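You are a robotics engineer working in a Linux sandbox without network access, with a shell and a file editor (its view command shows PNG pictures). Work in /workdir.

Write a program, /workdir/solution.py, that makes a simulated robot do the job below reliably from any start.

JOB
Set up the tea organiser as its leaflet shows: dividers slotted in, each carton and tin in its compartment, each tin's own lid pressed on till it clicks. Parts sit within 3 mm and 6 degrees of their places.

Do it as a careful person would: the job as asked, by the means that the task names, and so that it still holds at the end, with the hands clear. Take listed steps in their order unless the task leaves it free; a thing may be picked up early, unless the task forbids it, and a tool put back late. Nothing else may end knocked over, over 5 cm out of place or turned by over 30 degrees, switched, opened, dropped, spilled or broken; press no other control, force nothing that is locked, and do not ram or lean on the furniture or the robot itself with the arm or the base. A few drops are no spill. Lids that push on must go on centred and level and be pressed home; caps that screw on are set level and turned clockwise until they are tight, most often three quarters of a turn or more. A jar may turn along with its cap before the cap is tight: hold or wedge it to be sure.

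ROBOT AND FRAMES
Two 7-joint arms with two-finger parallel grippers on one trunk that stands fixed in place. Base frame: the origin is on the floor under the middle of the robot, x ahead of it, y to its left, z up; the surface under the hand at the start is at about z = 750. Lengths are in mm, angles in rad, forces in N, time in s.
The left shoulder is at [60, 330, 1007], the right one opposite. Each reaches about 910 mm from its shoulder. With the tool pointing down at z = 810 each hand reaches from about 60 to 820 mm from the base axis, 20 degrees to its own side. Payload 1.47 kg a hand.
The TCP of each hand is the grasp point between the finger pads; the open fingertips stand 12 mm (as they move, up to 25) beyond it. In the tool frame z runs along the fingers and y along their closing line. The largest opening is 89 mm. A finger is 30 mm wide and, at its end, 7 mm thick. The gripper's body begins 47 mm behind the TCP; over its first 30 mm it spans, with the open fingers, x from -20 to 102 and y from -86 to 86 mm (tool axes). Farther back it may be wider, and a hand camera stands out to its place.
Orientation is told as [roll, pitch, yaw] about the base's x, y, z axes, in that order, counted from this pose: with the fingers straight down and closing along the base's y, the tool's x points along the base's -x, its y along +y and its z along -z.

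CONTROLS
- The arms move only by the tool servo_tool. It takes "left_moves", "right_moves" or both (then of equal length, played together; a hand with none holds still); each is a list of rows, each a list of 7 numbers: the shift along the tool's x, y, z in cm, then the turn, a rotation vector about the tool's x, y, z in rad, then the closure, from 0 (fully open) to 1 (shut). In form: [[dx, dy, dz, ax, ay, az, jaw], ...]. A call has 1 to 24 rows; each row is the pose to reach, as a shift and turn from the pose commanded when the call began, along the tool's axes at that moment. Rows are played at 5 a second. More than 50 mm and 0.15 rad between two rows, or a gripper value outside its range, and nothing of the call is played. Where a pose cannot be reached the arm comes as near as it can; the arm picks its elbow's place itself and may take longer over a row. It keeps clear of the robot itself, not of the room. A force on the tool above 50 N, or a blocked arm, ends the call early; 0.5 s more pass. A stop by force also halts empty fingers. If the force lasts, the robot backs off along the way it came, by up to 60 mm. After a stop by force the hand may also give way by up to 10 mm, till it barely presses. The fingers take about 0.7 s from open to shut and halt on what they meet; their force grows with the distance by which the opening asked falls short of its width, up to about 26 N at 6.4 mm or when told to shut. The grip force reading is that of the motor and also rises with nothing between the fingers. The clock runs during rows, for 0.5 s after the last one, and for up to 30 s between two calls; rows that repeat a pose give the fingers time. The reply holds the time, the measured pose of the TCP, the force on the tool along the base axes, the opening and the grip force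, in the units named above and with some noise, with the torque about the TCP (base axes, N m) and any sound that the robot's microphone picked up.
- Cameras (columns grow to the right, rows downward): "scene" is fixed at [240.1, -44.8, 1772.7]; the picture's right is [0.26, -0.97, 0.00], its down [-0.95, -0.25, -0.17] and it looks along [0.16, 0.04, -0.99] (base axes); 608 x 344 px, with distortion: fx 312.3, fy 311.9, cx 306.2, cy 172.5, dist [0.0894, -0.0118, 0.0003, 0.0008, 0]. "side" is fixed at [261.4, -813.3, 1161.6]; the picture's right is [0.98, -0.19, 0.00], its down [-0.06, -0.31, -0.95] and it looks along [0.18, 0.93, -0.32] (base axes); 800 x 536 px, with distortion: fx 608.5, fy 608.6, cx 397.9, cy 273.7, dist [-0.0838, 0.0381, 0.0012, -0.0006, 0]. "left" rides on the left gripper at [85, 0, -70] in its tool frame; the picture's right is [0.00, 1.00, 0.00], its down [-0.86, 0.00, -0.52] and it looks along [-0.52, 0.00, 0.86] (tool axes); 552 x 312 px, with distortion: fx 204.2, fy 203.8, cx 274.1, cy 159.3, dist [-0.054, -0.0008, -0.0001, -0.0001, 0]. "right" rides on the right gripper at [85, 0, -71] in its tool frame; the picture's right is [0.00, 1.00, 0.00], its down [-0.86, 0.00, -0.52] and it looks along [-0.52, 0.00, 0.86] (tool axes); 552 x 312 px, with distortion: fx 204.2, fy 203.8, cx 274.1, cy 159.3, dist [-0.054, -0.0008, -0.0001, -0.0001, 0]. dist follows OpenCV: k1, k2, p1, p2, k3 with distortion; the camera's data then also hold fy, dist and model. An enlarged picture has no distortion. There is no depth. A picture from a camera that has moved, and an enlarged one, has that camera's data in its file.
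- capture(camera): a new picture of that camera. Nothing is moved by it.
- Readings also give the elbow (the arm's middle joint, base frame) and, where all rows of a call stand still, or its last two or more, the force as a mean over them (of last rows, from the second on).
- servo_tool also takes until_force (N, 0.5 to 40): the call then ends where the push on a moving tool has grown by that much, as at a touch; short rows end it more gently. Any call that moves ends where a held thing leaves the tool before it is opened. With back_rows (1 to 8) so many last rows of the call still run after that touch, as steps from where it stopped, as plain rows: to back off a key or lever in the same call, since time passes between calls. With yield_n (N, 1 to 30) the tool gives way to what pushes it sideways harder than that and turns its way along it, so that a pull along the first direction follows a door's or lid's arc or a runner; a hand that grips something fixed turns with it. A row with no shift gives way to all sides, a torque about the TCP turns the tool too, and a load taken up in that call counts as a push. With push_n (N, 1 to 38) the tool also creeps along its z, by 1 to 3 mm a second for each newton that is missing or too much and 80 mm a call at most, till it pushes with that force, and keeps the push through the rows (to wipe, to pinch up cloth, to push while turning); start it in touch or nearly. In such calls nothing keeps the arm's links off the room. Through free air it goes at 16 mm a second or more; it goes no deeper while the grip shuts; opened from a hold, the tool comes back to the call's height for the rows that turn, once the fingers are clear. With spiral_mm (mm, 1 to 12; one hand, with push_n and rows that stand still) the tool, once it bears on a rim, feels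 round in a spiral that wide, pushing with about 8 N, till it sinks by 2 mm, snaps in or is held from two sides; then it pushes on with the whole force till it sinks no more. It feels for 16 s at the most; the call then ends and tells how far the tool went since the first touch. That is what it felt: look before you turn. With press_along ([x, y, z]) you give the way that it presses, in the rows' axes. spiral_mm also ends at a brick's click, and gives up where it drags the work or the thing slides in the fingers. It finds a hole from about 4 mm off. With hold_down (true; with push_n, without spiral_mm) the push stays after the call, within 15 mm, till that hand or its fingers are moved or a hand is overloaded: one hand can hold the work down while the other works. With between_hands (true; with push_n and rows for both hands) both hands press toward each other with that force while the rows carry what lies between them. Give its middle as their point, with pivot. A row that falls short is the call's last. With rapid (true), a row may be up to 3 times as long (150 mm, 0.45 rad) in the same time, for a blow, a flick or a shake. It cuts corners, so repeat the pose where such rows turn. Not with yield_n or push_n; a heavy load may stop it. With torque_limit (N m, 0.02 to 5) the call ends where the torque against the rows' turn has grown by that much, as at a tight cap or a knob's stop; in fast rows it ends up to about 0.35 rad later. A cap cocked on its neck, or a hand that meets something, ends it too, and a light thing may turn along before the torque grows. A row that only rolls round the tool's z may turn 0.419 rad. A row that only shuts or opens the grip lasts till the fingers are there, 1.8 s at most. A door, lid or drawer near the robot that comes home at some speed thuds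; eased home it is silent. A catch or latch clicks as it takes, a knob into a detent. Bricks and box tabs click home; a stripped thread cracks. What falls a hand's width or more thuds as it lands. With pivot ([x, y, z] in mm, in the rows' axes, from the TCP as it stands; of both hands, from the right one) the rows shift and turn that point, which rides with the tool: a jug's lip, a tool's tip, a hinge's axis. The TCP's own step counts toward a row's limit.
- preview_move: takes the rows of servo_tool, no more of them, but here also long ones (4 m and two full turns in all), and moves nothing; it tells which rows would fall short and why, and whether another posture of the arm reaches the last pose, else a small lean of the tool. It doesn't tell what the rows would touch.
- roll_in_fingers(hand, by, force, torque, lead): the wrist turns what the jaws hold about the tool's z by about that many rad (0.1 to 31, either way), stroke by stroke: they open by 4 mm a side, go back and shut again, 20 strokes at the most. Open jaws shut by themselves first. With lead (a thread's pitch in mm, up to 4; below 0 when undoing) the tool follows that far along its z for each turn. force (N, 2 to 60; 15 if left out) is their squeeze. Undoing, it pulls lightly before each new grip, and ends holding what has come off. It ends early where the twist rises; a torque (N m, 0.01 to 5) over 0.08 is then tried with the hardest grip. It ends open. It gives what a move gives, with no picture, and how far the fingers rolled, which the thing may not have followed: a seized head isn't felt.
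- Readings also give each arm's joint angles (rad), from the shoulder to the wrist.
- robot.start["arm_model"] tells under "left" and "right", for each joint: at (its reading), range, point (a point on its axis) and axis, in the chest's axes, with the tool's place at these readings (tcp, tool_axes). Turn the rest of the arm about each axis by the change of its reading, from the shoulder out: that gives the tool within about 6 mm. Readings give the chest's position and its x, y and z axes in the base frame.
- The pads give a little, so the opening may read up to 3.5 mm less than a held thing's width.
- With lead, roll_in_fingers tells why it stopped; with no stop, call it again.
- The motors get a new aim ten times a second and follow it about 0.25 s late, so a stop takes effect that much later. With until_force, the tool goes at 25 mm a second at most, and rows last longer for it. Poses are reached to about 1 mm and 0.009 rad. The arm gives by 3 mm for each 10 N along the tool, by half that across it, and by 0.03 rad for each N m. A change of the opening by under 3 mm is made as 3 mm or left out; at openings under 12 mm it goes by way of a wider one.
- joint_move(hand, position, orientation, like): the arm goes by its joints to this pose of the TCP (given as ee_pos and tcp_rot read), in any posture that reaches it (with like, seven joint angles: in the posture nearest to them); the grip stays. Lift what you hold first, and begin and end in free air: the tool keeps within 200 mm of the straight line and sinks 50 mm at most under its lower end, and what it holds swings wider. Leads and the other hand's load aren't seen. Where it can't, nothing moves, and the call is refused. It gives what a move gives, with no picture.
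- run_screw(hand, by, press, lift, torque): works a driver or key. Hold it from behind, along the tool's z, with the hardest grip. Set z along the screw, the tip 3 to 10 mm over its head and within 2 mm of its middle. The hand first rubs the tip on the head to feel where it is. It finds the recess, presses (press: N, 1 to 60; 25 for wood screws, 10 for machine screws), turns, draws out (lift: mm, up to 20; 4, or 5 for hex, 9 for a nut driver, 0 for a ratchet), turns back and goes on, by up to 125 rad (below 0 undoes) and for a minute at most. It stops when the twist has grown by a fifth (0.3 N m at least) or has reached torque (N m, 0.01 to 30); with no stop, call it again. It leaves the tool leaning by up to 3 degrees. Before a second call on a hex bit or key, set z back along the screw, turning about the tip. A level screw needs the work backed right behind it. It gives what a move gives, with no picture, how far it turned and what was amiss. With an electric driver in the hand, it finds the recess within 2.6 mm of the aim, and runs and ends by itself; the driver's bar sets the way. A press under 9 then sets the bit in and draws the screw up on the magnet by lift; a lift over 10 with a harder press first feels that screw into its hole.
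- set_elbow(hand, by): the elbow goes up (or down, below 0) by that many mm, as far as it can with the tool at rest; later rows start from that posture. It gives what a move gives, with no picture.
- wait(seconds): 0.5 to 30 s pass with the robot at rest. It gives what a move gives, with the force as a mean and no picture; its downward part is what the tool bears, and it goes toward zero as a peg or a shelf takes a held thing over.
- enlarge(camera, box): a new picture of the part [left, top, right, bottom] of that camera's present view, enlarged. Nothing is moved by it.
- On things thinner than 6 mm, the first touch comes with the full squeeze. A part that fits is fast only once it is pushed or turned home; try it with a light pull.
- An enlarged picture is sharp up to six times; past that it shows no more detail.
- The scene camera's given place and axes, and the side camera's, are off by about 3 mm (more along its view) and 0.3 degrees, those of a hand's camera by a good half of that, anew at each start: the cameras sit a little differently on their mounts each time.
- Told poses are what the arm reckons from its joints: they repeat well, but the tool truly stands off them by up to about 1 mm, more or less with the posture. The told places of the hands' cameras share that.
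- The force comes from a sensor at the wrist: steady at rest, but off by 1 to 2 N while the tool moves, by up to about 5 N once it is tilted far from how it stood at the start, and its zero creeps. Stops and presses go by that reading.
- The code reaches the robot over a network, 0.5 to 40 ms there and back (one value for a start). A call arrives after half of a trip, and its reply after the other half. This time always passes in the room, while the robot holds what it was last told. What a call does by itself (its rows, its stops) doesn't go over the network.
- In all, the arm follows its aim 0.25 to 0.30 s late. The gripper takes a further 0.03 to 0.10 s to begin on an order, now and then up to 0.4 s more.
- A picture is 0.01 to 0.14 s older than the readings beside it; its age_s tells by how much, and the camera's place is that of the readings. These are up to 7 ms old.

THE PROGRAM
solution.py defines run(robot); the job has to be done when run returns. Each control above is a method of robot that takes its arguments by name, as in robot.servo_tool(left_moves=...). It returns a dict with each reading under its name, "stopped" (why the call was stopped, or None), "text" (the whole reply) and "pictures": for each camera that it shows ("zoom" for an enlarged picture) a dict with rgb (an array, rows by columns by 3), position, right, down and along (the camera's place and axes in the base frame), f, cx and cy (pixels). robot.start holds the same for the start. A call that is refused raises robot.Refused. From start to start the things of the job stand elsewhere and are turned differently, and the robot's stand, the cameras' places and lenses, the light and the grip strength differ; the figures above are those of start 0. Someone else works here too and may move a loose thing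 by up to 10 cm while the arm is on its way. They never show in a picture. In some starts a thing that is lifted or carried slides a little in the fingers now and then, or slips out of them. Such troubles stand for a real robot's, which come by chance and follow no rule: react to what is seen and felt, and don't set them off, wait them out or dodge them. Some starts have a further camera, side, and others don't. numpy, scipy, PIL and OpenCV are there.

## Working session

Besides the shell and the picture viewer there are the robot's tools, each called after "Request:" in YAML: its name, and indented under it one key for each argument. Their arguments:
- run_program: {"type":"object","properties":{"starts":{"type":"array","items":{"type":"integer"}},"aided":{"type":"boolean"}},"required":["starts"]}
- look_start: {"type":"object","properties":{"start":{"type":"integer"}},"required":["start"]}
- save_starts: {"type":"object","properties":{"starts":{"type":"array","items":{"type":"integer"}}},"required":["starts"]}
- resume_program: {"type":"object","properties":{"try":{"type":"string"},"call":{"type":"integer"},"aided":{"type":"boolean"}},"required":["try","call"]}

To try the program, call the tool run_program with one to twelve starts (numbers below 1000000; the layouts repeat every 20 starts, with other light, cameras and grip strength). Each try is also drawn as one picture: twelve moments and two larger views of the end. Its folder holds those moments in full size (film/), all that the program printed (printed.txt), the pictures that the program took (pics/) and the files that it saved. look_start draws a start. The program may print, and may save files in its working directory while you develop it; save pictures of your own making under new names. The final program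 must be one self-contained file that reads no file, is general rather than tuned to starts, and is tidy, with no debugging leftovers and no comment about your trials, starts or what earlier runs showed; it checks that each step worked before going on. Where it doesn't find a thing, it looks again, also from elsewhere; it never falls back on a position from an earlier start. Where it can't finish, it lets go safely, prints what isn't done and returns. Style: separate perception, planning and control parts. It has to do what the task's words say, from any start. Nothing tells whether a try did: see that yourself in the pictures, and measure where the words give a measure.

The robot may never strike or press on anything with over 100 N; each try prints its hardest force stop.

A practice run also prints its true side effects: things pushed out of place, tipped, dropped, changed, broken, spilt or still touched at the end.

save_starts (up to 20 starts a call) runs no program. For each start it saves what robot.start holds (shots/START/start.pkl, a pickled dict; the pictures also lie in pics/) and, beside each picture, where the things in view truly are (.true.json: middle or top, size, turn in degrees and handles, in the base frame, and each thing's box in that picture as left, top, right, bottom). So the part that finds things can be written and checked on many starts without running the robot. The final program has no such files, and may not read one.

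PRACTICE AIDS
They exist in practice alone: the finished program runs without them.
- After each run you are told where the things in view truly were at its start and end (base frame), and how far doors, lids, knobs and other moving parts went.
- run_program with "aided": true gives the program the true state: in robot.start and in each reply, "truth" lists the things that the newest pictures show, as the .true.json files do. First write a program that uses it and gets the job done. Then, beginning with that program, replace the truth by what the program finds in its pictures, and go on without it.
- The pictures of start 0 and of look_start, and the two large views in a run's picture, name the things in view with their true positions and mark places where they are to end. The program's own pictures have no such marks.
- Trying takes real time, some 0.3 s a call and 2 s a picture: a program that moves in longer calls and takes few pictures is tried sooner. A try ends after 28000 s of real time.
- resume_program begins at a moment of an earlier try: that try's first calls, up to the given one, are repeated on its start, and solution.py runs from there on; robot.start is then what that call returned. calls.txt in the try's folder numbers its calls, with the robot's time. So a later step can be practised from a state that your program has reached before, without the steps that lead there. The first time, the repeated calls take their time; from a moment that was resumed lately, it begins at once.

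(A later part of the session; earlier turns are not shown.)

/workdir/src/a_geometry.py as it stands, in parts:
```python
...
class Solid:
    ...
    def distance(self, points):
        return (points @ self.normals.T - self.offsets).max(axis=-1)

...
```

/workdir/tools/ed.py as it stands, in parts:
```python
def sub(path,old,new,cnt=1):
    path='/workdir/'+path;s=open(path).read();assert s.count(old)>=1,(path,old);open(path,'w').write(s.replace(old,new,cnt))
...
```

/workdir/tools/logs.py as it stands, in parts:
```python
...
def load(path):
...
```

```bash
cd /workdir && sed -n 420,700p src/c_perception.py
```

```text
    @staticmethod
    def vote(part, view, others):
        """Per pixel: 1 for the part's colour, -1 for the table or a known part, between for all else."""
        explained = np.maximum(view.mask('table'), view.mask('mat'))
        for other in others:
            explained = np.maximum(explained, view.silhouette(other.solids()) * view.surface(other))
        own = view.surface(part)
        return own + (1 - own) * (0.2 - 1.2 * explained) - 0.9 * own * explained

    def blur(self, width):
        middle = np.array([*self.area.mean(axis=0), TABLE])
        self.blurred = [cv2.GaussianBlur(vote, (0, 0), max(0.5, width * view.pixels_per_mm(middle)))
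                        for view, vote in zip(self.views, self.votes)]

    def votes_at(self, points):
        """For each view, its votes for the points; 0 for those that it does not show."""
        for view, vote, depth in zip(self.views, self.blurred, self.depths):
            pixels = view.project(points)
            shown = (points - view.camera.p) @ view.camera.R[:, 2] < view.sample(depth, pixels) + 3
            yield view, view.sample(vote, pixels) * (shown & view.contains(pixels))

    def gaps(self, points):
        """How high the points are over the table or the known part under them."""
        cells = np.round((points[..., :2] - self.corner) / self.CELL).astype(int)
        cells = np.clip(cells, 0, np.array(self.heights.shape) - 1)
        return points[..., 2] - self.heights[cells[..., 0], cells[..., 1]]

    def merit(self, middles, axes):
        """For each pose: the votes over its outline's area, less for sinking in or floating."""
        points = middles[:, None] + self.points @ axes.transpose(0, 2, 1)
        total = 0.0
        for view, votes in self.votes_at(points):
            toward = (unit(view.camera.p - middles)[:, None] @ axes)[:, 0]
            total = total + (votes * np.maximum(toward @ self.normals.T, 0)).sum(axis=1)
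        typical = len(self.views) * np.linalg.norm(self.normals, axis=1).sum() / 4
        gaps = self.gaps(points)
        return (total / typical - 0.15 * np.clip(-gaps - 1.5, 0, 10).mean(axis=1)
                - 0.02 * np.maximum(gaps.min(axis=1) - self.spacing / 2, 0))


def likely_poses(shape, evidence, count):
    """Poses that fit the evidence, found by scattering many and improving the best at random."""
    random = np.random.default_rng(0)
    spots = random.uniform((*evidence.area[0], TABLE), (*evidence.area[1], TABLE + 150), (400, 400, 3))
    backing = sum(votes for _, votes in evidence.votes_at(spots)) - 0.01 * abs(evidence.gaps(spots) - 20)
    middles = spots.reshape(-1, 3)[np.argsort(-backing.ravel())[:2000]].repeat(10, axis=0)
    stances = Rotation.create_group('O').as_matrix()[random.integers(24, size=len(middles))]
    leans = random.normal(size=middles.shape) * (0.4, 0.4, 0) * random.integers(2, size=(len(middles), 1))
    axes = turn(leans) @ turn(np.outer(random.uniform(0, 2 * np.pi, len(middles)), UP)) @ stances
    merits = np.concatenate([evidence.merit(*batch) for batch in zip(np.split(middles, 10), np.split(axes, 10))])
    radius = np.linalg.norm(shape.size) / 2
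    for step, keep in ((10.0, 160), (6.0, 100), (3.5, 50), (2.0, 25), (1.0, 12)):
        kept = distinct(shape, middles, axes, merits, keep, 2 * step + 4)
        middles, axes, rows = middles[kept], axes[kept], np.arange(len(kept))
        evidence.blur(max(step / 2, evidence.spacing / 5))
        for _ in range(8):
            moves = random.normal(size=(len(kept), 16, 6)) * step * random.random((len(kept), 16, 1))
            moves[:, 0] = 0
            middles = (middles[:, None] + moves[..., :3]).reshape(-1, 3)
            levers = np.sqrt(radius ** 2 - np.square(shape.size) / 4)
            axes = axes.repeat(16, axis=0) @ turn(moves[..., 3:].reshape(-1, 3) / levers)
            merits = evidence.merit(middles, axes)
            best = merits.reshape(-1, 16).argmax(axis=1) + 16 * rows
            middles, axes, merits = middles[best], axes[best], merits[best]
    return [Pose(middles[k] - axes[k] @ shape.middle, axes[k])
            for k in distinct(shape, middles, axes, merits, count, 4.0)]


def distinct(shape, middles, axes, merits, count, gap):
    """The indices of the best poses that differ from each other by about the gap."""
    halves = np.array(shape.size) / 2
    spreads = (axes * halves) @ axes.transpose(0, 2, 1)
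    features = np.c_[middles, spreads.reshape(-1, 9)]
    merits, kept = merits.copy(), []
    while len(kept) < count and np.isfinite(merits.max()):
        kept.append(merits.argmax())
        merits[np.linalg.norm(features - features[kept[-1]], axis=1) < gap] = -np.inf
    return kept


def right_way_up(shape, pose, views, solids):
    """The pose or its upside-down twin, by the marks that show; in doubt the more upright one."""
    def clarity(pose):
        first, second, normals = shape.marks.transpose(1, 0, 2)
        first, second, normals = pose @ first, pose @ second, normals @ pose.R.T
        contrast, total = 0.0, 0.5
        for view in views:
            weights = np.maximum((unit(view.camera.p - first) * normals).sum(axis=1), 0) ** 4
            weights *= view.sees(first, solids) & view.sees(second, solids)
            colours = [np.log(view.sample(view.rgb, view.project(points)) + 20) for points in (first, second)]
            contrast += weights @ np.linalg.norm(colours[0] - colours[1], axis=1)
            total += weights.sum()
        return contrast / total + 0.1 * pose.R[2, 2]

    return max(pose, pose @ Pose(2 * shape.middle, np.diag([1, -1, -1])), key=clarity)


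def search_any_way(part, views, area, others):
    """The best fit of a part in the area, however it lies."""
    shape, evidence = part.shape, Evidence(part, views, area, others)
    solids = [solid for other in others for solid in other.solids(-0.25)]
    best, best_merit = None, 0.05
    for pose in likely_poses(shape, evidence, 5):
        for reaches in ((5.0, 3.5, 2.5, 2.5), (2.5, 1.5, 1.0, 0.6, 0.6)):
            fit = refine(shape, right_way_up(shape, pose, views, solids), views, solids, ANY_WAY, reaches)
            pose = fit.pose
        merit = fit.support * evidence.merit((pose @ shape.middle)[None], pose.R[None])[0]
        if merit > best_merit:
            best, best_merit = fit, merit
    return best


# ---- Markings ----------------------------------------------------------------------------

def patch_contrast(view, patch, surround, solids):
    """How much each column of points in the patch differs in hue from its column in the surround."""
    points = np.concatenate([patch, surround], axis=1)
    seen = view.sees(points.reshape(-1, 3), solids).reshape(points.shape[:2]).all(axis=1)
    tones = view.sample(view.cached('raw', view.raw_tone), view.project(points))[..., :2]
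    inside, outside = np.split(tones, [patch.shape[1]], axis=1)
    return np.linalg.norm(inside.mean(axis=1) - outside.mean(axis=1), axis=1), seen


def plate_contrast(pose, views, solids):
    """How clearly a name plate stands out on the organiser's front wall; 0 if none sees that wall."""
    patch = grid(np.arange(-20, 21, 4.0), [-70.8], [14, 21, 28]).reshape(1, -1, 3)
    surround = grid([-70, -60, -50, 50, 60, 70], [-70.8], [14, 21, 28]).reshape(1, -1, 3)
    contrasts = [0.0]
    for view in views:
        ray = pose.inverse() @ view.camera.p - patch[0].mean(axis=0)
        contrast, seen = patch_contrast(view, pose @ patch, pose @ surround, solids)
        if seen[0] and -ray[1] > 0.15 * np.linalg.norm(ray):
            contrasts.append(contrast[0])
    return max(contrasts)


def read_label(pose, views, solids):
    """The likeliest yaw at which a tin's label is its front, and whether the views settle it."""
    count = 240
    outward = circle(1, 0, count)
    patch, surround = (pose.p + 26.0 * outward[:, None] + np.outer(levels, UP)
                       for levels in ((26.5, 27.5, 44.5, 45.5), (19, 21, 51, 53)))
    evidence = np.zeros(count)
    for view in views:
        toward = (view.camera.p - pose.p) * (1, 1, 0)
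        contrast, seen = patch_contrast(view, patch, surround, solids)
        facing = outward @ toward > 0.72 * np.linalg.norm(toward)
        evidence += (2 * ramp(contrast, 0.08, 0.2) - 1) * (seen & facing)
    angles = np.arange(count) * 2 * np.pi / count
    scores = (abs(wrap(angles[:, None] - angles)) < LABEL_SPAN) @ evidence
    middle = np.angle(np.exp(1j * angles[scores > scores.max() - 1]).sum())
    rivals = abs(wrap(angles - middle)) > 0.12
    return middle + np.pi / 2, scores.max() > scores[rivals].max() + 2.5


# ---- The scene ---------------------------------------------------------------------------

class Scene:
    """What is known of the table: the kit's parts, and the tops of whatever else stands about."""

    def __init__(self):
        self.organiser = Part('organiser', organiser_shape(), 'walnut')
        self.stand = Part('stand', stand_shape(), 'black')
        self.steps = leaflet_steps(self.organiser)
        self.parts = [self.organiser, self.stand, *(part for step in self.steps for part in step)]
        self.table = None         # the space over the table top, as a solid
        self.clutter = np.zeros((0, 3))

    def of_kind(self, *kinds):
        return [part for kind in kinds for part in self.parts if part.kind == kind]

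    def known(self, *without):
        return [part for part in self.parts if part.pose and part not in without]

    def solids(self, *without):
        return [solid for part in self.known(*without) for solid in part.solids(-0.25)]

    def obstacles(self, *without):
        return np.vstack([self.clutter, *(part.pose @ part.shape.crown for part in self.known(*without))])

    def move(self, part, pose):
        """Gives the part a new pose, and so all that rests in it."""
        for rider in self.parts:
            if rider.holder is part:
                self.move(rider, pose @ (part.pose.inverse() @ rider.pose))
        part.pose = pose

    def sight(self, part, views, reach=8.0, freedom=STANDING):
        """Looks for the part close to where it should be, and returns the fit if it is there."""
        solids = self.solids(part)
        swing = reach / part.shape.size[0] * 2
        fit = locate(part.shape, part.pose, views, solids, reach, swing, freedom)
        coloured = part.kind not in ('lid', 'carton') or colour_share(part, fit.pose, views, solids) > 0.2
        if fit.support < 0.55 or fit.count < 20 or not coloured:
            return None
        self.move(part, fit.pose.levelled(part.pose.p[2]))
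        return fit

    def find(self, part, views, area=WORK_AREA):
        """Searches the area for a part that stands on the table."""
        riders = [other for other in self.parts if other.holder is part]
        fit = search(part, views, area, self.solids(part, *riders), self.table)
        if fit is None or fit.support < 0.5:
            return False
        yaw = fit.pose.yaw
        if part.pose and part.shape.symmetry:
            yaw = part.pose.yaw + wrap(yaw - part.pose.yaw, part.shape.symmetry)
        self.move(part, Pose.level(*fit.pose.p[:2], TABLE, yaw))
        return True

    def find_dividers(self, views):
        """Tells which of the stand's three slots holds the long divider."""
        long, *short = self.of_kind('divider')
        slots = [self.stand.pose @ Pose((0, k * STAND_PITCH, STAND_FLOOR)) for k in (-1, 0, 1)]
        slots.sort(key=lambda slot: np.linalg.norm(slot.p - self.organiser.pose.p))
        supports = [refine(long.shape, slot, views, self.solids(long, *short)).support for slot in slots]
        slots.insert(0, slots.pop(int(np.argmax(supports))))
        for divider, slot in zip([long, *short], slots):
            divider.pose, divider.holder = slot, self.stand

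    def find_front(self, views):
        """Turns the organiser's frame so that its front is the wall with the name plate."""
        poses = [self.organiser.pose @ Pose.level(0, 0, 0, yaw) for yaw in (0, np.pi)]
        contrasts = [plate_contrast(pose, views, self.solids()) for pose in poses]
        self.organiser.pose = poses[int(np.argmax(contrasts))]
        return max(contrasts) > max(0.12, 2 * min(contrasts))

    def find_table(self, views):
        """Outlines the table top, as far as it lies in the work area."""
        xs, ys = (np.arange(low - 60, high + 60, 5.0) for low, high in WORK_AREA.T)
        masks = [view.mask('table') for view in views]
        share = plan_view(views, masks, [0 * mask for mask in masks], xs, ys, TABLE)
        patches, _ = ndimage.label(ndimage.binary_opening(share > 0.65, iterations=2))
        sizes = np.bincount(patches.ravel())
        sides = ConvexHull(grid(xs, ys)[(patches > 0) & (sizes[patches] > 0.05 * sizes[1:].max())]).equations
        self.table = Solid(sides * (1, 1, 0), -sides[:, 2])

    def map_clutter(self, views):
        """Marks the space over the table through which hardly any view shows the table."""
        cell, layer = 5.0, 13.0
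        voxels = grid(*(np.arange(low, high + 60, cell) for low, high in WORK_AREA.T),
                      TABLE + np.arange(0, 105, layer))
        bare, count = np.zeros((2, *voxels.shape[:3]))
        for view in views:
            pixels = view.project(voxels)
            known = view.silhouette([solid for part in self.known() for solid in part.solids(4.0)])
            telling = view.clear(pixels) & (view.sample(known, pixels) < 0.5)
            bare += telling * view.sample(np.maximum(view.mask('table'), view.mask('mat')), pixels)
            count += telling
        filled = bare < 0.3 * count
        feet = ndimage.binary_opening(filled[:, :, 1] & (self.table.distance(voxels[:, :, 0]) < -15), iterations=2)
        filled &= ndimage.binary_dilation(feet, iterations=2)[..., None]
        tops = voxels[:, :, 0].copy()
        tops[..., 2] = (filled * (voxels[..., 2] + layer / 2)).max(axis=2)
        self.clutter = tops[filled.any(axis=2)]
```

```bash
cd /workdir && cat src/d_planning.py src/e_control.py
```

```text
from c_perception import *
# ======================================================================================
# Planning
# ======================================================================================

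TRANSIT = TABLE + 133.0       # all that travels over the table stays above this height
HIGH = TRANSIT + 66.0         # the height of an empty hand's TCP when it travels by the joints
GRIP_DEPTH = {'divider': 18.0, 'carton': 24.0, 'tin': 16.5, 'lid': 8.6}
APPROACH_GAP, RELEASE_GAP = 5.0, 2.3      # between each finger and the part


class Arm:
    """What an arm can reach with its elbow up and its tool pointing about down."""
    SPIN_LIMIT = 2.75

    def __init__(self, side):
        self.side, self.shoulder = side, np.array([60.0, 330.0 * side, 1007.0])
        self.rest = np.array([340.0, 470.0 * side, 1060.0])

    def bearing(self, point):
        return np.arctan2(*(point - self.shoulder)[1::-1])

    def spin(self, pose):
        """The angle of the last joint."""
        return wrap(self.side * (pose.yaw - self.bearing(pose.p)) - np.pi)

    def pose_at(self, point, spin):
        point = np.array(point, float)
        spin = np.clip(spin, -self.SPIN_LIMIT, self.SPIN_LIMIT)
        return tool_pose(*point, self.bearing(point) + self.side * (spin + np.pi))

    def nearest_pose(self, point, yaw):
        return self.pose_at(point, self.spin(tool_pose(*point, yaw)))

    def lookout(self, point, spin):
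        """A pose high over the point, or as near to that as the arm reaches."""
        offset = point[:2] - self.shoulder[:2]
        distance = np.linalg.norm(offset)
        return self.pose_at((*(self.shoulder[:2] + offset * np.clip(distance, 260, 630) / distance), TABLE + 250), spin)

    def wrist(self, pose):
        """The wrist's place, counted from the shoulder."""
        return pose @ (0, 0, -247.0) - 76.0 * turn(UP * self.bearing(pose.p))[:, 0] - self.shoulder

    def stretch(self, pose):
        return np.linalg.norm(self.wrist(pose))

    def reaches(self, pose, height):
        """Whether the tool can come down to the pose from the height."""
        return abs(self.spin(pose)) < self.SPIN_LIMIT and all(
            140 < self.stretch(end) < 628 for end in (pose, pose.at_height(height)))

    def posture(self, pose):
        """Joint angles for about that pose.  The elbow stands a little outward: with the upper arm
        upright the shoulder is singular, and passing there would wind its first joint to the end."""
        upper, fore, outward = 298.0, 351.0, 0.4
        stretch = min(self.stretch(pose), upper + fore - 1)
        forward = (np.arccos(self.wrist(pose)[2] / stretch) - 0.17
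                   - np.arccos((upper ** 2 + stretch ** 2 - fore ** 2) / (2 * upper * stretch)))
        heading, swing = -self.side * self.bearing(pose.p), np.arctan2(outward, forward)
        shoulder = heading - swing, np.hypot(outward, forward), swing
        if shoulder[0] < -2.6:
            shoulder = heading, forward, 0.0
        return [float(angle) for angle in (*shoulder, 1.9, -0.3, 1.2, self.spin(pose))]

    def route(self, start, goal, height):
        """Up to the height, across while the wrist turns the way that it can, and down."""
        ends = [pose.at_height(max(height, pose.p[2])) for pose in (start, goal)]
        states = [np.r_[pose.p, self.spin(pose), tool_pose(*pose.p, pose.yaw).twist_to(pose)] for pose in ends]
        change = states[1] - states[0]
        count = int(max(np.linalg.norm(change[:3]) / 40, abs(change[3]) / 0.11)) + 1
        across = [self.pose_at(state[:3], state[3]).nudged(state[4:])
                  for state in np.linspace(*states, count + 1)[1:-1]]
        rising = [ends[0]] * 2 * bool(start.p[2] < height - 1)
        sinking = [ends[1]] * 2 * bool(goal.p[2] < height - 1)
        return [*rising, *across, *sinking, goal]


def clearance(tool, opening, obstacles):
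    """The least distance between the hand and the obstacles as it comes straight down to the pose."""
    near = obstacles[(np.linalg.norm(obstacles[:, :2] - tool.p[:2], axis=1) < 135)
                     & (obstacles[:, 2] > tool.p[2] - 40)]
    if len(near) == 0:
        return 20.0
    local, boxes = (tool.inverse() @ near)[:, None], hand_boxes(opening)
    gaps = np.maximum(boxes[:, 0] - local, local - boxes[:, 1])
    gaps[..., 2] = local[..., 2] - boxes[:, 1, 2]
    distances = np.linalg.norm(np.maximum(gaps, 0), axis=2) + np.minimum(gaps.max(axis=2), 0)
    return min(20.0, distances.min())


def grip_on(part, yaw, lean):
    """The tool's pose in the part's frame.  A divider is held with one end under the camera."""
    length, width, height = part.shape.size
    along = length / 2 - 87.5 if part.kind == 'divider' else 0.0
    depth = GRIP_DEPTH[part.kind] - 15.7 * abs(np.sin(lean)) * (part.kind == 'lid')
    tips = tool_pose(0, 0, height - depth, yaw).nudged([along, 0, 0, 0, lean, 0])
    return tips @ Pose((0, 0, -fingertip(width)))


@dataclass
class Plan:
    arm: Arm
    grip: Pose                # the tool in the part's frame
    seat: Pose                # the part in its home's frame
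    room: tuple               # the hand's clearance where it takes the part and where it leaves it


def plan_move(scene, part, arms, any_way_round=False):
    """The arm and grip that take the part to its place with the most room; None if none reaches."""
    step = np.pi / 24
    width = part.shape.size[1]
    count = round(2 * np.pi / (part.shape.symmetry or step))
    yaws = np.arange(count) * 2 * np.pi / count
    turns = [0] if part.kind == 'tin' and not any_way_round else range(count)
    around_pick = scene.obstacles(part)
    around_place = scene.obstacles(part, part.home)
    if part.kind == 'divider':
        around_place = around_place[:0]
    best_merit, best = -np.inf, None
    for lean in (0.0, 0.12, -0.12, 0.22, -0.22, 0.32, -0.32):
        grips = [grip_on(part, yaw, lean) for yaw in yaws]
        height = TRANSIT + grips[0].p[2]
        picks = [part.pose @ grip for grip in grips]
        drops = [part.home.pose @ part.place @ grip for grip in grips]
        pick_room = [clearance(pose, width + 2 * APPROACH_GAP, around_pick) for pose in picks]
        drop_room = [clearance(pose, width + 2 * RELEASE_GAP, around_place) for pose in drops]
        for arm in arms:
            drop_spins = {j: arm.spin(pose) for j, pose in enumerate(drops) if arm.reaches(pose, height)}
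            for i in (i for i, pose in enumerate(picks) if arm.reaches(pose, height)):
                effort = 8 * abs(lean) + 0.003 * arm.stretch(picks[i])
                for k in (k for k in turns if (i + k) % count in drop_spins):
                    j = (i + k) % count
                    room = pick_room[i], drop_room[j]
                    merit = (min(*room, 4.0) + 0.15 * min(room[0], 12.0) + 0.3 * min(room[1], 6.0)
                             - effort - 0.1 * abs(drop_spins[j] - arm.spin(picks[i])))
                    if merit > best_merit:
                        seat = part.place @ Pose.level(0, 0, 0, yaws[k])
                        best_merit, best = merit, Plan(arm, grips[i], seat, room)
        if best and min(best.room) > 0.5:
            break
    return best
from d_planning import *
# ======================================================================================
# Control
# ======================================================================================

ROWS_PER_SECOND, MAX_ROWS = 5, 24
EMPTY_PACE, LOADED_PACE = (210.0, 0.7), (75.0, 0.45)      # mm/s and rad/s


class Setback(Exception):
    """A step did not work and has to be begun again."""


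class Hand:
    """One arm with its gripper and camera."""

    def __init__(self, robot, name):
        self.robot, self.name = robot, name
        self.arm = Arm(1 if name == 'left' else -1)
        self.read(robot.start)
        self.aim = self.pose                       # the commanded pose, which the rows count from
        self.opening = FULL_OPENING
        self.load = None                           # the held part's pose in the tool frame
        self.held_width = 0.0
        self.parked = False
        self.correction = np.zeros(6)
        self.table_tone = None
        self.start_view = View(robot.start['pictures'][name])
        self.mount = self.pose.inverse() @ self.start_view.told

    def read(self, reply):
        def value(key):
            return np.array(reply[f'{self.name}_{key}'], float)

        self.reply = reply
        self.pose = Pose(value('ee_pos'), Rotation.from_euler('xyz', value('tcp_rot')).as_matrix()
                         @ POINTING_DOWN)
        self.width = float(value('grip_width'))
        self.force, self.moment = value('contact_force'), value('moment')

    @property
    def holding(self):
        return self.load is not None and self.width > self.held_width - 2.5

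    def follow(self, poses, speed=None, **options):
        """Goes through the poses in straight lines.  Returns why it was stopped, or None."""
        pace = LOADED_PACE if self.load else EMPTY_PACE
        waypoints, last = [], self.aim
        for pose in poses:
            twist = last.twist_to(pose)
            seconds = max(np.linalg.norm(twist[:3]) / (speed or pace[0]), np.linalg.norm(twist[3:]) / pace[1])
            count = int(seconds * ROWS_PER_SECOND) + 1
            waypoints += [last.nudged(twist * k / count) for k in range(1, count + 1)]
            last = pose
        closure = float(np.clip(1 - self.opening / FULL_OPENING, 0, 1))
        self.parked = False
        while waypoints:
            batch, waypoints = waypoints[:MAX_ROWS], waypoints[MAX_ROWS:]
            rows = [[*map(float, self.aim.twist_to(pose) * [0.1, 0.1, 0.1, 1, 1, 1]), closure]
                    for pose in batch]
            self.read(self.robot.servo_tool(**{f'{self.name}_moves': rows}, **options))
            if self.reply['stopped']:
                self.aim = self.pose
                return self.reply['stopped']
            self.aim = batch[-1]
        if 'out of reach' in self.reply['text']:
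            self.aim = self.pose
        return None

    def move(self, *poses):
        """A move through free air."""
        stopped = self.follow([*poses, poses[-1]])
        if stopped:
            raise Setback(f'the {self.name} arm was stopped: {stopped}')

    def near(self, pose):
        return np.abs(pose.twist_to(self.pose) * [1, 1, 1, 100, 100, 100]).max() < 2.0

    def travel(self, goal):
        """Takes the empty hand to the pose, over everything on the table."""
        self.rise(HIGH)
        if not self.swing_to(goal.at_height(max(HIGH, goal.p[2]))):
            self.move(*self.arm.route(self.aim, goal, TRANSIT + 26))
        elif goal.p[2] < HIGH:
            self.move(goal)

    def carry(self, goal, height):
        """Takes the load to the pose in straight lines, with the TCP at the height on the way."""
        self.move(*self.arm.route(self.aim, goal, height))
        if not self.near(goal):
            self.rise(height + 50)
            self.swing_to(goal.at_height(height + 50))
            self.move(goal)

    def adjust(self, twist):
        """A small correction.  The arm ignores small steps, so it backs off first in what is to change."""
        run_up = np.array([0, 0, -5.0 * twist[:3].any(), 0, 0, 0.04 * twist[3:].any()])
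        goal = self.aim.nudged(twist)
        self.move(goal.nudged(run_up), goal)

    def lower(self, height, speed=None, force=4.0):
        """Goes straight down to the height, or till it touches.  Returns whether it touched."""
        return bool(self.follow([self.aim.at_height(height)], speed, until_force=force))

    def sink(self, height, speed, force):
        """Goes down to the height, past light touches that give way.  Returns whether it got there."""
        while self.pose.p[2] > height + 4.0:
            before = self.pose.p[2]
            self.lower(height, speed, force)
            if self.pose.p[2] > before - 0.7:
                return False
        return True

    def push(self, force):
        """Presses down with the force and lets up again.  Under load the arm springs away from its
        shoulder, which would drag the work along, so it aims toward the shoulder by as much."""
        outward = turn(UP * self.arm.bearing(self.aim.p))[:, 0]
        self.follow([self.aim.shifted(-30 * (UP + 0.3 * outward))], 12, until_force=force)

    def rise(self, height):
        if self.aim.p[2] < height - 1:
            self.move(self.aim.at_height(height))

    def set_opening(self, opening):
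        self.opening = float(np.clip(opening, 0, FULL_OPENING))
        self.follow([self.aim] * 2)

    def swing_to(self, pose):
        """Goes to the pose by the joints.  Returns whether there was a way."""
        angles = Rotation.from_matrix(pose.R @ POINTING_DOWN).as_euler('xyz')
        try:
            self.read(self.robot.joint_move(hand=self.name, position=pose.p.tolist(),
                                            orientation=angles.tolist(), like=self.arm.posture(pose)))
        except self.robot.Refused:
            return False
        self.aim, self.parked = pose, False
        if not self.near(pose):
            self.aim = self.pose
        return True

    def park(self):
        if not self.parked:
            self.travel(self.arm.pose_at(self.arm.rest, self.arm.spin(self.aim)))
        self.parked = True

    def look(self, points=None, between_fingers=False):
        """A picture from the hand's camera; with points, enlarged around them."""
        if points is None:
            picture = self.robot.capture(camera=self.name)['pictures'][self.name]
        else:
            box = frame_around(self.start_view, self.start_view.project(points, self.pose @ self.mount))
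            picture = self.robot.enlarge(camera=self.name, box=box)['pictures']['zoom']
        boxes = hand_boxes(self.width, camera=False, fingers=not between_fingers)
        blockers = [Solid.box(*box).placed(self.pose, 1.0) for box in boxes]
        return View(picture, self.pose @ self.mount, self.correction, blockers, self.table_tone)
```

```bash
cd /workdir && cat src/f_job.py; cat tools/x_debug.py tools/logs.py tools/ed.py tools/build.py tools/t_survey2.py
```

```text
from e_control import *
# ======================================================================================
# The job
# ======================================================================================

ATTEMPTS = 6
HOVER = {'divider': RIM - FLOOR + 3.0, 'carton': RIM - FLOOR + 10.0, 'tin': RIM - FLOOR + 10.0, 'lid': TRANSIT - TABLE - FLOOR - LID_SEAT}


def around(part, margin):
    return part.pose @ part.shape.corners(margin)


class Job:
    def __init__(self, robot):
        self.robot, self.scene = robot, Scene()
        self.hands = [Hand(robot, 'right'), Hand(robot, 'left')]

    def hand_for(self, arm):
        """The hand of that arm, once the other one is out of its way."""
        hand, other = self.hands if self.hands[0].arm is arm else self.hands[::-1]
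        other.park()
        self.active = hand
        return hand

    def plan(self, part):
        plan = plan_move(self.scene, part, [hand.arm for hand in self.hands])
        if plan is None:
            raise Setback('it is out of reach')
        return plan

    # ---- Looking ------------------------------------------------------------------------

    def overview(self):
        """Views of the whole table: from the scene camera, and from two places for each hand."""
        for hand in self.hands:
            hand.park()
        whole = View(self.robot.start['pictures']['scene'])
        box = frame_around(whole, whole.project(grid((210, 760), (-360, 330), [TABLE + 30]).reshape(-1, 3)))
        views = {None: [View(self.robot.enlarge(camera='scene', box=box)['pictures']['zoom'])]}
        for hand in self.hands:
            side, views[hand] = hand.arm.side, []
            self.hand_for(hand.arm)
            for pose in (tool_pose(470, 270 * side, 1060, -side * np.pi / 2), tool_pose(275, 110 * side, 1060, 0)):
                hand.travel(pose)
                views[hand].append(hand.look())
        for hand, taken in views.items():
            for view in taken:
                view.table_tone = view.measure_table_tone()
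            if hand:
                hand.table_tone = taken[-1].table_tone
        return views

    def calibrate(self, hand):
        """Looks at the organiser from its four sides, which corrects the camera's mounting."""
        organiser = self.scene.organiser
        self.hand_for(hand.arm)
        yaws = organiser.pose.yaw + np.arange(4) * np.pi / 2
        poses = [hand.arm.nearest_pose(tool_pose(*organiser.pose.p[:2], TABLE + 175, yaw) @ (40, 0, 0), yaw)
                 for yaw in yaws]
        views = []
        for pose in sorted(poses, key=hand.arm.spin, reverse=hand.arm.spin(hand.aim) > 0):
            hand.travel(pose)
            views.append(hand.look(around(organiser, 4)))
        correction, fit = calibrate(organiser.shape, organiser.pose, views, ())
        if fit.support < 0.8:
            raise Setback('the organiser is not where it was seen')
        hand.correction, organiser.pose = correction, fit.pose.levelled(TABLE)
        return views

    def survey(self):
        scene = self.scene
        taken = self.overview()
        views = sum(taken.values(), [])
        if not scene.find(scene.organiser, views):
            raise Setback('the organiser was not found')
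        close_views = []
        for hand in self.hands[::-1]:
            close_views += self.calibrate(hand)
            for view in taken[hand]:
                view.camera = view.told.nudged(hand.correction)
        align(taken[None][0], scene.organiser)
        for part in sorted(scene.of_kind('stand', 'lid', 'tin', 'carton'), key=lambda part: part.colour == 'white'):
            self.hunt(part, views)
        scene.find_dividers(views)
        if not scene.find_front(views + close_views):
            raise Setback('the name plate was not found')
        scene.map_clutter(views)

    def look_around(self, hand, point):
        """Two views from high over the point, with the wrist turned between them."""
        spin = hand.arm.spin(hand.aim)
        views = []
        for turned in (spin, spin - 2.0 * np.sign(spin or 1)):
            hand.travel(hand.arm.lookout(point, turned))
            views.append(hand.look(point * (1, 1, 0) + grid((-150, 150), (-150, 150), [TABLE + 30]).reshape(-1, 3)))
        return views

    def hunt(self, part, views):
        """Searches the views for a part, and adds views from all over the table till it shows."""
        lookouts = [(hand, np.array([x, y * hand.arm.side, TABLE]))
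                    for x, y in ((640, 150), (380, 260)) for hand in self.hands]
        while not self.scene.find(part, views):
            if not lookouts:
                raise Setback(f'the {part.name} was not found')
            hand, point = lookouts.pop(0)
            views += self.look_around(self.hand_for(hand.arm), point)

    def look_for(self, hand, part):
        """Finds a part that has been moved: from above its last place, else from all around."""
        while part.holder:
            part = part.holder
        views = self.look_around(hand, part.pose.p)
        if self.scene.find(part, views, part.pose.p[:2] + [[-130], [130]]):
            return
        self.hunt(part, views + sum(self.overview().values(), []))

    def watch(self, hand, part):
        """Takes a close look at a part.  Returns whether it stood about where it was expected."""
        expected = part.pose
        if not self.scene.sight(part, [hand.look(around(part, 10))]):
            self.look_for(hand, part)
            return False
        return np.linalg.norm((expected.inverse() @ part.pose) @ part.shape.corners() - part.shape.corners(),
                              axis=1).max() < 6

    def read_tin(self, hand, tin):
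        """Looks at the tin's wall from one side after another till an end of its label shows."""
        views = []
        for _ in range(5):
            views.append(hand.look(around(tin, 6)))
            if not self.scene.sight(tin, views[-1:]):
                return False
            yaw, settled = read_label(tin.pose, views, self.scene.solids(tin))
            tin.pose = Pose.level(*tin.pose.p, yaw)
            if settled:
                return True
            point = tin.pose.p[:2]
            seen = [view.camera.p[:2] - point for view in views]
            sides = [hand.arm.nearest_pose((*point, hand.aim.p[2]), yaw + np.pi / 2 + end * LABEL_SPAN)
                     for end in (-1, 1)]
            hand.travel(min(sides, key=lambda pose: max(pose.R[:2, 0] @ ray for ray in seen)))
        return False

    # ---- Taking and placing -------------------------------------------------------------

    def approach(self, part):
        """Brings a hand over the part, and follows the part if it has been moved."""
        label_read = part.kind != 'tin'
        for _ in range(ATTEMPTS):
            plan = self.plan(part)
            hand = self.hand_for(plan.arm)
            hand.travel((part.pose @ plan.grip).at_height(HIGH))
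            if not self.watch(hand, part):
                label_read = part.kind != 'tin'
            elif not label_read:
                label_read = self.read_tin(hand, part)
            else:
                hand.opening = part.shape.size[1] + 2 * APPROACH_GAP
                hand.set_opening(hand.opening)
                hand.lower((part.pose @ plan.grip).p[2] + GRIP_DEPTH[part.kind] + 10)
                if self.watch(hand, part):
                    return hand, plan
                label_read = part.kind != 'tin'
        raise Setback('it does not show where it is expected')

    def take(self, hand, part, plan):
        goal = part.pose @ plan.grip
        self.steer(hand, lambda: hand.pose.twist_to(goal.at_height(hand.pose.p[2])), 0.6, 60.0)
        if hand.lower(goal.p[2]):
            raise Setback('the fingers met something on the way down')
        load = hand.pose.inverse() @ part.pose
        hand.set_opening(0)
        if not -3.5 < hand.width - part.shape.size[1] < 2.5:
            hand.set_opening(part.shape.size[1] + 2 * APPROACH_GAP)
            raise Setback('the fingers did not close on it')
        hand.load, hand.held_width = load, hand.width
        part.holder, part.pose = None, None

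    @staticmethod
    def steer(hand, misfit, tolerance, lever):
        """Corrects the hand until the misfit, a twist, leaves all within lever of the TCP within tolerance."""
        tries = np.zeros(2)
        while True:
            error = misfit()
            allowed = tolerance * (1 + tries / 12)
            off = np.array([np.abs(error[:3] * (1, 1, 0.3)).max(), lever * np.abs(error[3:] * (0.2, 0.2, 1)).max()])
            if (off < allowed).all():
                return
            if tries.max() >= 10:
                raise Setback('the hand does not come to its aim')
            gains = (off >= allowed) * np.where(off > 1.0, 1.0, np.maximum(1 / (tries + 1.5), 0.35))
            tries += off >= allowed
            hand.adjust(error * np.repeat(gains, 3))

    def measure_load(self, hand, part):
        """Finds the held part in the fingers."""
        held = hand.pose @ hand.load
        if part.kind == 'divider':
            frames = [grid((-100, -30), (-8, 8), (5, 9)), grid((60, 100), (-12, 12), (5, 9))]
            views = [hand.look(hand.pose @ frame.reshape(-1, 3), between_fingers=True) for frame in frames]
        else:
            views = [hand.look(held @ part.shape.corners(8))]
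        shape = squeezed(part.shape, hand.load.R[1], hand.width) if part.kind == 'carton' else part.shape
        fit = locate_held(shape, held, hand.pose, views)
        if fit.support > 0.5:
            hand.load = hand.pose.inverse() @ fit.pose

    def seat_pose(self, hand, part, plan):
        """Looks at the part's home.  Returns the pose of the tool with the held part in its seat."""
        home = part.home
        view = hand.look(around(home, 5))
        view.blockers += [solid.placed(hand.pose @ hand.load, 0.7) for solid in part.shape.solids]
        if not self.scene.sight(home, [view]):
            raise Setback(f'the {home.name} is not where it was seen')
        return home.pose @ plan.seat @ hand.load.inverse()

    def put(self, hand, part, plan):
        hanging = hand.load.inverse().p[2]
        hand.carry((part.home.pose @ plan.seat @ hand.load.inverse()).at_height(TRANSIT + hanging), TRANSIT + hanging)
        gap = HOVER[part.kind]
        self.measure_load(hand, part)
        goal = self.seat_pose(hand, part, plan).shifted(UP * gap)
        if part.kind != 'lid':
            self.steer(hand, lambda: hand.pose.twist_to(goal.at_height(hand.pose.p[2])), 1.0, 60.0)
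            if hand.lower(goal.p[2]):
                raise Setback('it met something on the way down')
            self.measure_load(hand, part)
        tolerance = {'divider': 0.25, 'lid': 0.45}.get(part.kind, 0.7)
        self.steer(hand, lambda: hand.pose.twist_to(self.seat_pose(hand, part, plan).shifted(UP * gap)),
                   tolerance, part.shape.size[0] / 2)
        goal = (part.home.pose @ plan.seat @ hand.load.inverse()).shifted(UP * gap)
        seated = goal.p[2] - gap
        if part.kind == 'divider':
            home = hand.sink(seated - 2, 7, 4.0)
        else:
            hand.lower(seated + 10, 10 if part.kind == 'lid' else None)
            hand.lower(seated - 8, 6, 3.0)
            home = hand.pose.p[2] < seated + 4
        if not home:
            raise Setback('it does not go in')
        part.pose, part.holder = part.home.pose @ plan.seat, part.home
        hand.set_opening(max(part.shape.size[1] + 2 * RELEASE_GAP, 14))
        hand.load = None
        if part.kind == 'lid':
            self.press(hand, part)
        hand.rise(HIGH)
        self.scene.sight(part, [hand.look(around(part, 8))])

    def press(self, hand, lid):
        """Presses on the lid's middle with shut fingers, harder and harder till it clicks."""
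        top = lid.pose.p[2] + lid.shape.size[2] + fingertip(0)
        hand.rise(top + 12)
        hand.set_opening(0)
        hand.move(tool_pose(*lid.pose.p[:2], top + 12, hand.aim.yaw))
        hand.lower(top - 8, 10, 3.0)
        for force in (26, 33, 40):
            hand.push(force)
            if 'snap' in hand.reply['text']:
                return
        raise Setback('it does not click')

    def recover(self, hand, part, origin):
        """After a setback: lifts the hand clear and, if it has lost the part, finds where that went."""
        if hand.holding:
            hand.rise(max(hand.aim.p[2], TRANSIT + hand.load.inverse().p[2]))
            return
        if hand.load:
            lost_at, hand.load = hand.pose @ hand.load, None
            hand.set_opening(part.shape.size[1] + 2 * RELEASE_GAP)
            hand.rise(max(hand.aim.p[2], TRANSIT + 26))
            self.find_lost(hand, part, lost_at, origin)
        else:
            hand.rise(max(hand.aim.p[2], TRANSIT + 26))

    def find_lost(self, hand, part, lost_at, origin):
        views = self.look_around(hand, lost_at.p)
        for holder, pose in (origin, (part.home, part.home.pose @ part.place)):
            part.holder, part.pose = holder, pose
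            if np.linalg.norm((pose.p - lost_at.p)[:2]) < 40 and self.scene.sight(part, views, 15.0):
                return
        part.holder, part.pose = None, lost_at.levelled(TABLE)
        if not self.scene.find(part, views, lost_at.p[:2] + [[-130], [130]]):
            raise RuntimeError(f'the {part.name} is lost')

    def install(self, part):
        origin = part.holder, part.pose
        for _ in range(ATTEMPTS):
            try:
                if not any(hand.load for hand in self.hands):
                    self.active, plan = self.approach(part)
                    origin = part.holder, part.pose
                    self.take(self.active, part, plan)
                self.put(self.active, part, plan)
                return
            except Setback:
                self.recover(self.active, part, origin)
        raise RuntimeError(f'the {part.name} is not done')

    def run(self):
        self.survey()
        for step in self.scene.steps:
            for part in step:
                if part.kind == 'lid' and part.home.holder is not self.scene.organiser:
                    continue
                try:
                    self.install(part)
                except RuntimeError as error:
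                    print(error)
                    if part.kind == 'divider':
                        return
        for hand in self.hands:
            hand.park()


def run(robot):
    Job(robot).run()
import pickle, traceback, sys, time as _time
np.set_printoptions(precision=2,suppress=True,linewidth=200)
LOG=[];TRACE=[];CTX={'n':0}
def tr(*a): TRACE.append('%d t%.0f '%(CTX['n'],CTX.get('clock',0))+' '.join(str(x) for x in a))
def ps(p): return None if p is None else '(%.1f %.1f %.1f|%.2f t%.2f)'%(*p.p,np.degrees(p.yaw),np.degrees(p.tilt))
def fmt(x):
    if isinstance(x,Pose): return ps(x)
    if isinstance(x,Part): return x.name+str(ps(x.pose))
    if isinstance(x,Fit): return 'fit%s s%.2f n%d'%(ps(x.pose),x.support,x.count)
    if isinstance(x,Plan): return 'plan %s room %.1f/%.1f grip%s'%('RL'[x.arm.side>0],*x.room,ps(x.grip))
    if isinstance(x,Hand): return x.name
    if isinstance(x,(float,np.floating)): return '%.2f'%x
    if isinstance(x,tuple): return ' '.join(fmt(y) for y in x)
    if isinstance(x,(bool,np.bool_,str,int,type(None),np.ndarray)): return str(x)
    return ''
def spy(owner,name):
    f=owner[name] if isinstance(owner,dict) else getattr(owner,name)
    def g(*a,**k):
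        try: r=f(*a,**k)
        except Setback as e: tr(name,*[fmt(x) for x in a if isinstance(x,(Part,Hand))],'SETBACK',e);raise
        tr(name,*[fmt(x) for x in a if isinstance(x,(Part,Hand))],'->',fmt(r));return r
    if isinstance(owner,dict): owner[name]=g
    else: setattr(owner,name,g)
class Proxy:
    def __init__(s,r): s.r=r;s.start=r.start;s.Refused=r.Refused
    def __getattr__(s,n):
        def g(**k):
            try: r=getattr(s.r,n)(**k)
            except s.Refused as e: tr('SETBACK refused',n,k.get('position'),str(e)[:200]);raise
            CTX['n']+=1;CTX['clock']=r.get('clock',0);CTX['truth']=r.get('truth',CTX.get('truth'))
            if n in('servo_tool','joint_move'):
                h=k.get('hand') or ('left' if 'left_moves' in k else 'right');t=r['text'];i=t.lower().find('heard')
                tr('  ',n[0],h[0],len(k.get(h+'_moves',[])),{a:b for a,b in k.items() if a[-5:]!='moves' and n[0]=='s'} or '',r[h+'_ee_pos'],r[h+'_tcp_rot'],'w',r[h+'_grip_width'],'F',r[h+'_contact_force'],r[h+'_moment'],'q',np.round(r[h+'_joint angles'],1)[[0,1,2,6]],'OUT' if 'out of reach' in t else '',(r['stopped'] or '')[:110],t[i:i+90].split('\n')[0] if i>=0 else '')
                CTX.setdefault('texts',{})[CTX['n']]=t
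            return r
        return g
_View=View.__init__
def _vi(s,*a,**k):
    _View(s,*a,**k);s.call=CTX['n'];s.hand=None;s.tag='';LOG.append(s)
    if len(LOG)>12: LOG[-12]._cache={}
    if len(LOG)>45: LOG[-45].rgb=LOG[-45].rgb.astype(np.uint8);LOG[-45]._cache={}
View.__init__=_vi
_look=Hand.look
def _lk(s,*a,**k):
    v=_look(s,*a,**k);v.hand=s.name;v.tool=s.pose;v.tag=sys._getframe(1).f_code.co_name;v.truth=CTX.get('truth');v.load=s.load and (s.load.p,s.load.R);return v
Hand.look=_lk
def dump():
    out=[]
    for v in LOG:
        d=dict(v.__dict__);d.update(rgb=v.rgb.astype(np.uint8),told=(v.told.p,v.told.R),camera=(v.camera.p,v.camera.R),_cache={},blockers=[(b.normals,b.offsets) for b in v.blockers])
        if 'tool' in d:d['tool']=(v.tool.p,v.tool.R)
        out.append(d)
    pickle.dump((out,CTX.get('truth0')),open('log.pkl','wb'));pickle.dump(CTX.get('texts'),open('texts.pkl','wb'))
    open('trace.txt','w').write('\n'.join(TRACE)+'\n')
for n in ('sight','find','find_front'): spy(Scene,n)
for n in [k for k in vars(Job) if k[0]!='_' and k not in('hand_for','overview','steer')]: spy(Job,n)
for n in ('locate_held','calibrate','read_label'): spy(globals(),n)
_steer=Job.steer
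def _st(hand,misfit,*a):
    def m():
        e=misfit();tr('   misfit',e*[1,1,1,1e3,1e3,1e3]);return e
    return _steer(hand,m,*a)
Job.steer=staticmethod(_st)
def truth_of(part,near):
    words=part.name.split();ts=[t for t in CTX.get('truth') or [] if (part.kind=='divider' and ' '.join(words[-2:]) in t['name']) or (part.kind!='divider' and words[0] in t['name'] and t['name'].endswith(words[-1]))]
    return min(ts,key=lambda t:np.linalg.norm(t['centre']-near)) if ts else None
_ml=Job.measure_load
def ml(s,hand,part):
    before=hand.load;r=_ml(s,hand,part);c=hand.pose@hand.load@(UP*part.shape.size[2]/2);t=truth_of(part,c)
    tr('   LOAD',part.name,'change',(before.twist_to(hand.load)*[1,1,1,57,57,57]).round(1),*(['err',(c-t['centre']).round(1),'tilt',t['tilt'],round(np.degrees((hand.pose@hand.load).tilt),1)] if t else []));return r
Job.measure_load=ml
_run=run
def run(robot):
    CTX['truth0']=robot.start.get('truth');t=_time.time()
    try: _run(Proxy(robot))
    except Exception: print(traceback.format_exc()[-200:])
    finally: dump();print(*[x[:150] for x in TRACE if 'SETBACK' in x and ' install ' not in x][:12],sep='\n');print('calls',CTX['n'],'setbacks',sum('SETBACK' in x for x in TRACE),'real %.0f'%(_time.time()-t))
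import sys,pickle,numpy as np,cv2
sys.path.insert(0,'/workdir/src')
from c_perception import *
np.set_printoptions(precision=3,suppress=True,linewidth=200)
def load(path):
    L,T=pickle.load(open(path,'rb'));V=[]
    for d in L:
        v=View.__new__(View);v.__dict__.update(d);v._cache={}
        v.told=Pose(*d['told']);v.camera=Pose(*d['camera']) if 'camera' in d else v.told;v.rgb=d['rgb'].astype(np.float32)
        v.blockers=[Solid(*b) for b in d['blockers']]
        if 'tool' in d:v.tool=Pose(*d['tool'])
        V.append(v)
    return V,T
def tpose(t): return Pose.level(*t['centre'][:2],t['foot_top_z'][0],np.radians(t['yaw']))
def th(T,n): return [t for t in T if t['name']==n][0]
def img(v,sc=1):
    im=np.ascontiguousarray(v.rgb.astype(np.uint8)[...,::-1])
    return cv2.resize(im,None,fx=sc,fy=sc,interpolation=cv2.INTER_CUBIC) if sc!=1 else im
def dots(im,px,sc=1,col=(0,255,255),r=1):
    for p in px.reshape(-1,2):
        if np.all(np.abs(p)<1e4): cv2.circle(im,tuple(np.round(((p+0.5)*sc-0.5)*16).astype(int)),int(r*16),col,-1,cv2.LINE_AA,4)
def mont(ims,cols,out='/tmp/v/m.png'):
    H=max(i.shape[0] for i in ims);W=max(i.shape[1] for i in ims);rows=(len(ims)+cols-1)//cols
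    M=np.zeros((rows*H,cols*W,3),np.uint8)
    for k,i in enumerate(ims):
        r,c=divmod(k,cols);M[r*H:r*H+i.shape[0],c*W:c*W+i.shape[1]]=i
    cv2.imwrite(out,M)
def sub(path,old,new,cnt=1):
    path='/workdir/'+path;s=open(path).read();assert s.count(old)>=1,(path,old);open(path,'w').write(s.replace(old,new,cnt))
def between(path,a,b,new):
    path='/workdir/'+path;s=open(path).read();i=s.index(a);j=s.index(b,i) if b else len(s);open(path,'w').write(s[:i]+new+s[j:])
A,B,C,D,E,F=['src/'+n+'.py' for n in('a_geometry','b_models','c_perception','d_planning','e_control','f_job')];X='tools/x_debug.py'
import sys,re,glob
# build.py [extra files...]: concatenates src/[a-f]_*.py (+ extras) into solution.py
out=[]
for f in sorted(glob.glob('/workdir/src/[a-f]_*.py'))+sys.argv[1:]:
    s=re.sub(r'^from [a-f]_\w+ import \*\n','',open(f).read(),flags=re.M)
    out.append(s.strip('\n'))
open('/workdir/solution.py','w').write('\n\n\n'.join(out)+'\n')
import sys,glob,time;sys.path.insert(0,'/workdir/tools')
from logs import *
from t_survey import err,draw
ims=[]
for d in sys.argv[1:]:
    try: V,T=load(d+'/log.pkl')
    except Exception: continue
    vs=[v for v in V if v.table_tone is not None and v.call<14]
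    S=Scene();S.find_table(vs);S.find(S.organiser,vs);t0=time.time();out=[]
    for p in sorted(S.of_kind('stand', 'lid', 'tin', 'carton'), key=lambda part: part.colour == 'white'):
        ok=S.find(p,vs);e=err(p,T)
        out.append('%s'%(ok if e is None else abs(e[:2]).max()))
    print(d[-7:],*out,'%.1f'%((time.time()-t0)))
    S.find_dividers(vs);S.map_clutter(vs);im=draw(S,T)
    G=grid(np.arange(160,860,4.),np.arange(-440,440,4.),[750.]).reshape(-1,3);G=G[abs(S.table.distance(G))<2]
    for q in G: cv2.circle(im,(int(440-q[1]),int(860-q[0])),1,(0,150,0),-1)
    ims.append(cv2.resize(im,None,fx=.55,fy=.55,interpolation=cv2.INTER_AREA))
mont(ims,4)
```

```bash
cd /workdir && cd tools && python3 -c "
from ed import *
sub(C,'table.distance(feet) < 10','table.distance(feet) < 45')
" && cd .. && ls runs | tail -20; nproc; free -g | head -2; python3 - <<'E'
import sys;sys.path.insert(0,'tools')
from logs import *
for d in ('022_start9','022_start12'):
    V,T=load(f'runs/{d}/log.pkl')
    print(d,[(v.call,v.hand,v.tag) for v in V[-14:]])
    print(V[-1].truth and [(t['name'],t['centre'],t.get('yaw'),t.get('tilt')) for t in V[-1].truth if 'divider' in t['name'] or 'stand' in t['name']])
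print(T[0])
E
```

```text
018_start3
018_start4
018_start5
018_start6
018_start7
019_start3
020_start3
021_start3
022_start10
022_start11
022_start12
022_start13
022_start14
022_start15
022_start16
022_start17
022_start18
022_start19
022_start8
022_start9
2
               total        used        free      shared  buff/cache   available
Mem:               3           0           3           0           0           3
022_start9 [(145, 'right', 'measure_load'), (146, 'right', 'measure_load'), (147, 'right', 'seat_pose'), (149, 'right', 'seat_pose'), (154, 'right', 'measure_load'), (155, 'right', 'measure_load'), (156, 'right', 'seat_pose'), (158, 'right', 'measure_load'), (159, 'right', 'measure_load'), (160, 'right', 'seat_pose'), (162, 'right', 'seat_pose'), (164, 'right', 'seat_pose'), (166, 'right', 'seat_pose'), (168, 'right', 'seat_pose')]
[('long divider', [454.0, -49.0, 774.0], -90.0, 0), ('short divider', [257.0, -44.0, 772.0], -81.0, 0), ('short divider', [406.0, -17.0, 815.0], 180.0, 1), ('divider stand', [292.0, -39.0, 757.0], -81.0, 0)]
022_start12 [(84, 'right', 'measure_load'), (85, 'right', 'measure_load'), (86, 'right', 'seat_pose'), (88, 'right', 'measure_load'), (89, 'right', 'measure_load'), (90, 'right', 'seat_pose'), (92, 'right', 'seat_pose'), (94, 'right', 'seat_pose'), (96, 'right', 'seat_pose'), (101, 'right', 'put'), (103, 'right', 'watch'), (106, 'right', 'watch'), (115, 'right', 'look_around'), (117, 'right', 'look_around')]
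[('long divider', [440.0, -65.0, 774.0], -89.0, 0), ('short divider', [299.0, -20.0, 783.0], -119.0, 0), ('short divider', [440.0, -98.0, 774.0], -179.0, 0), ('divider stand', [282.0, -26.0, 757.0], -97.0, 0)]
{'name': 'tea organiser', 'centre': [439.0, -66.0, 771.0], 'size': [206.0, 141.0, 42.0], 'yaw': 91.0, 'tilt': 0, 'foot_top_z': [750.0, 792.0]}
```

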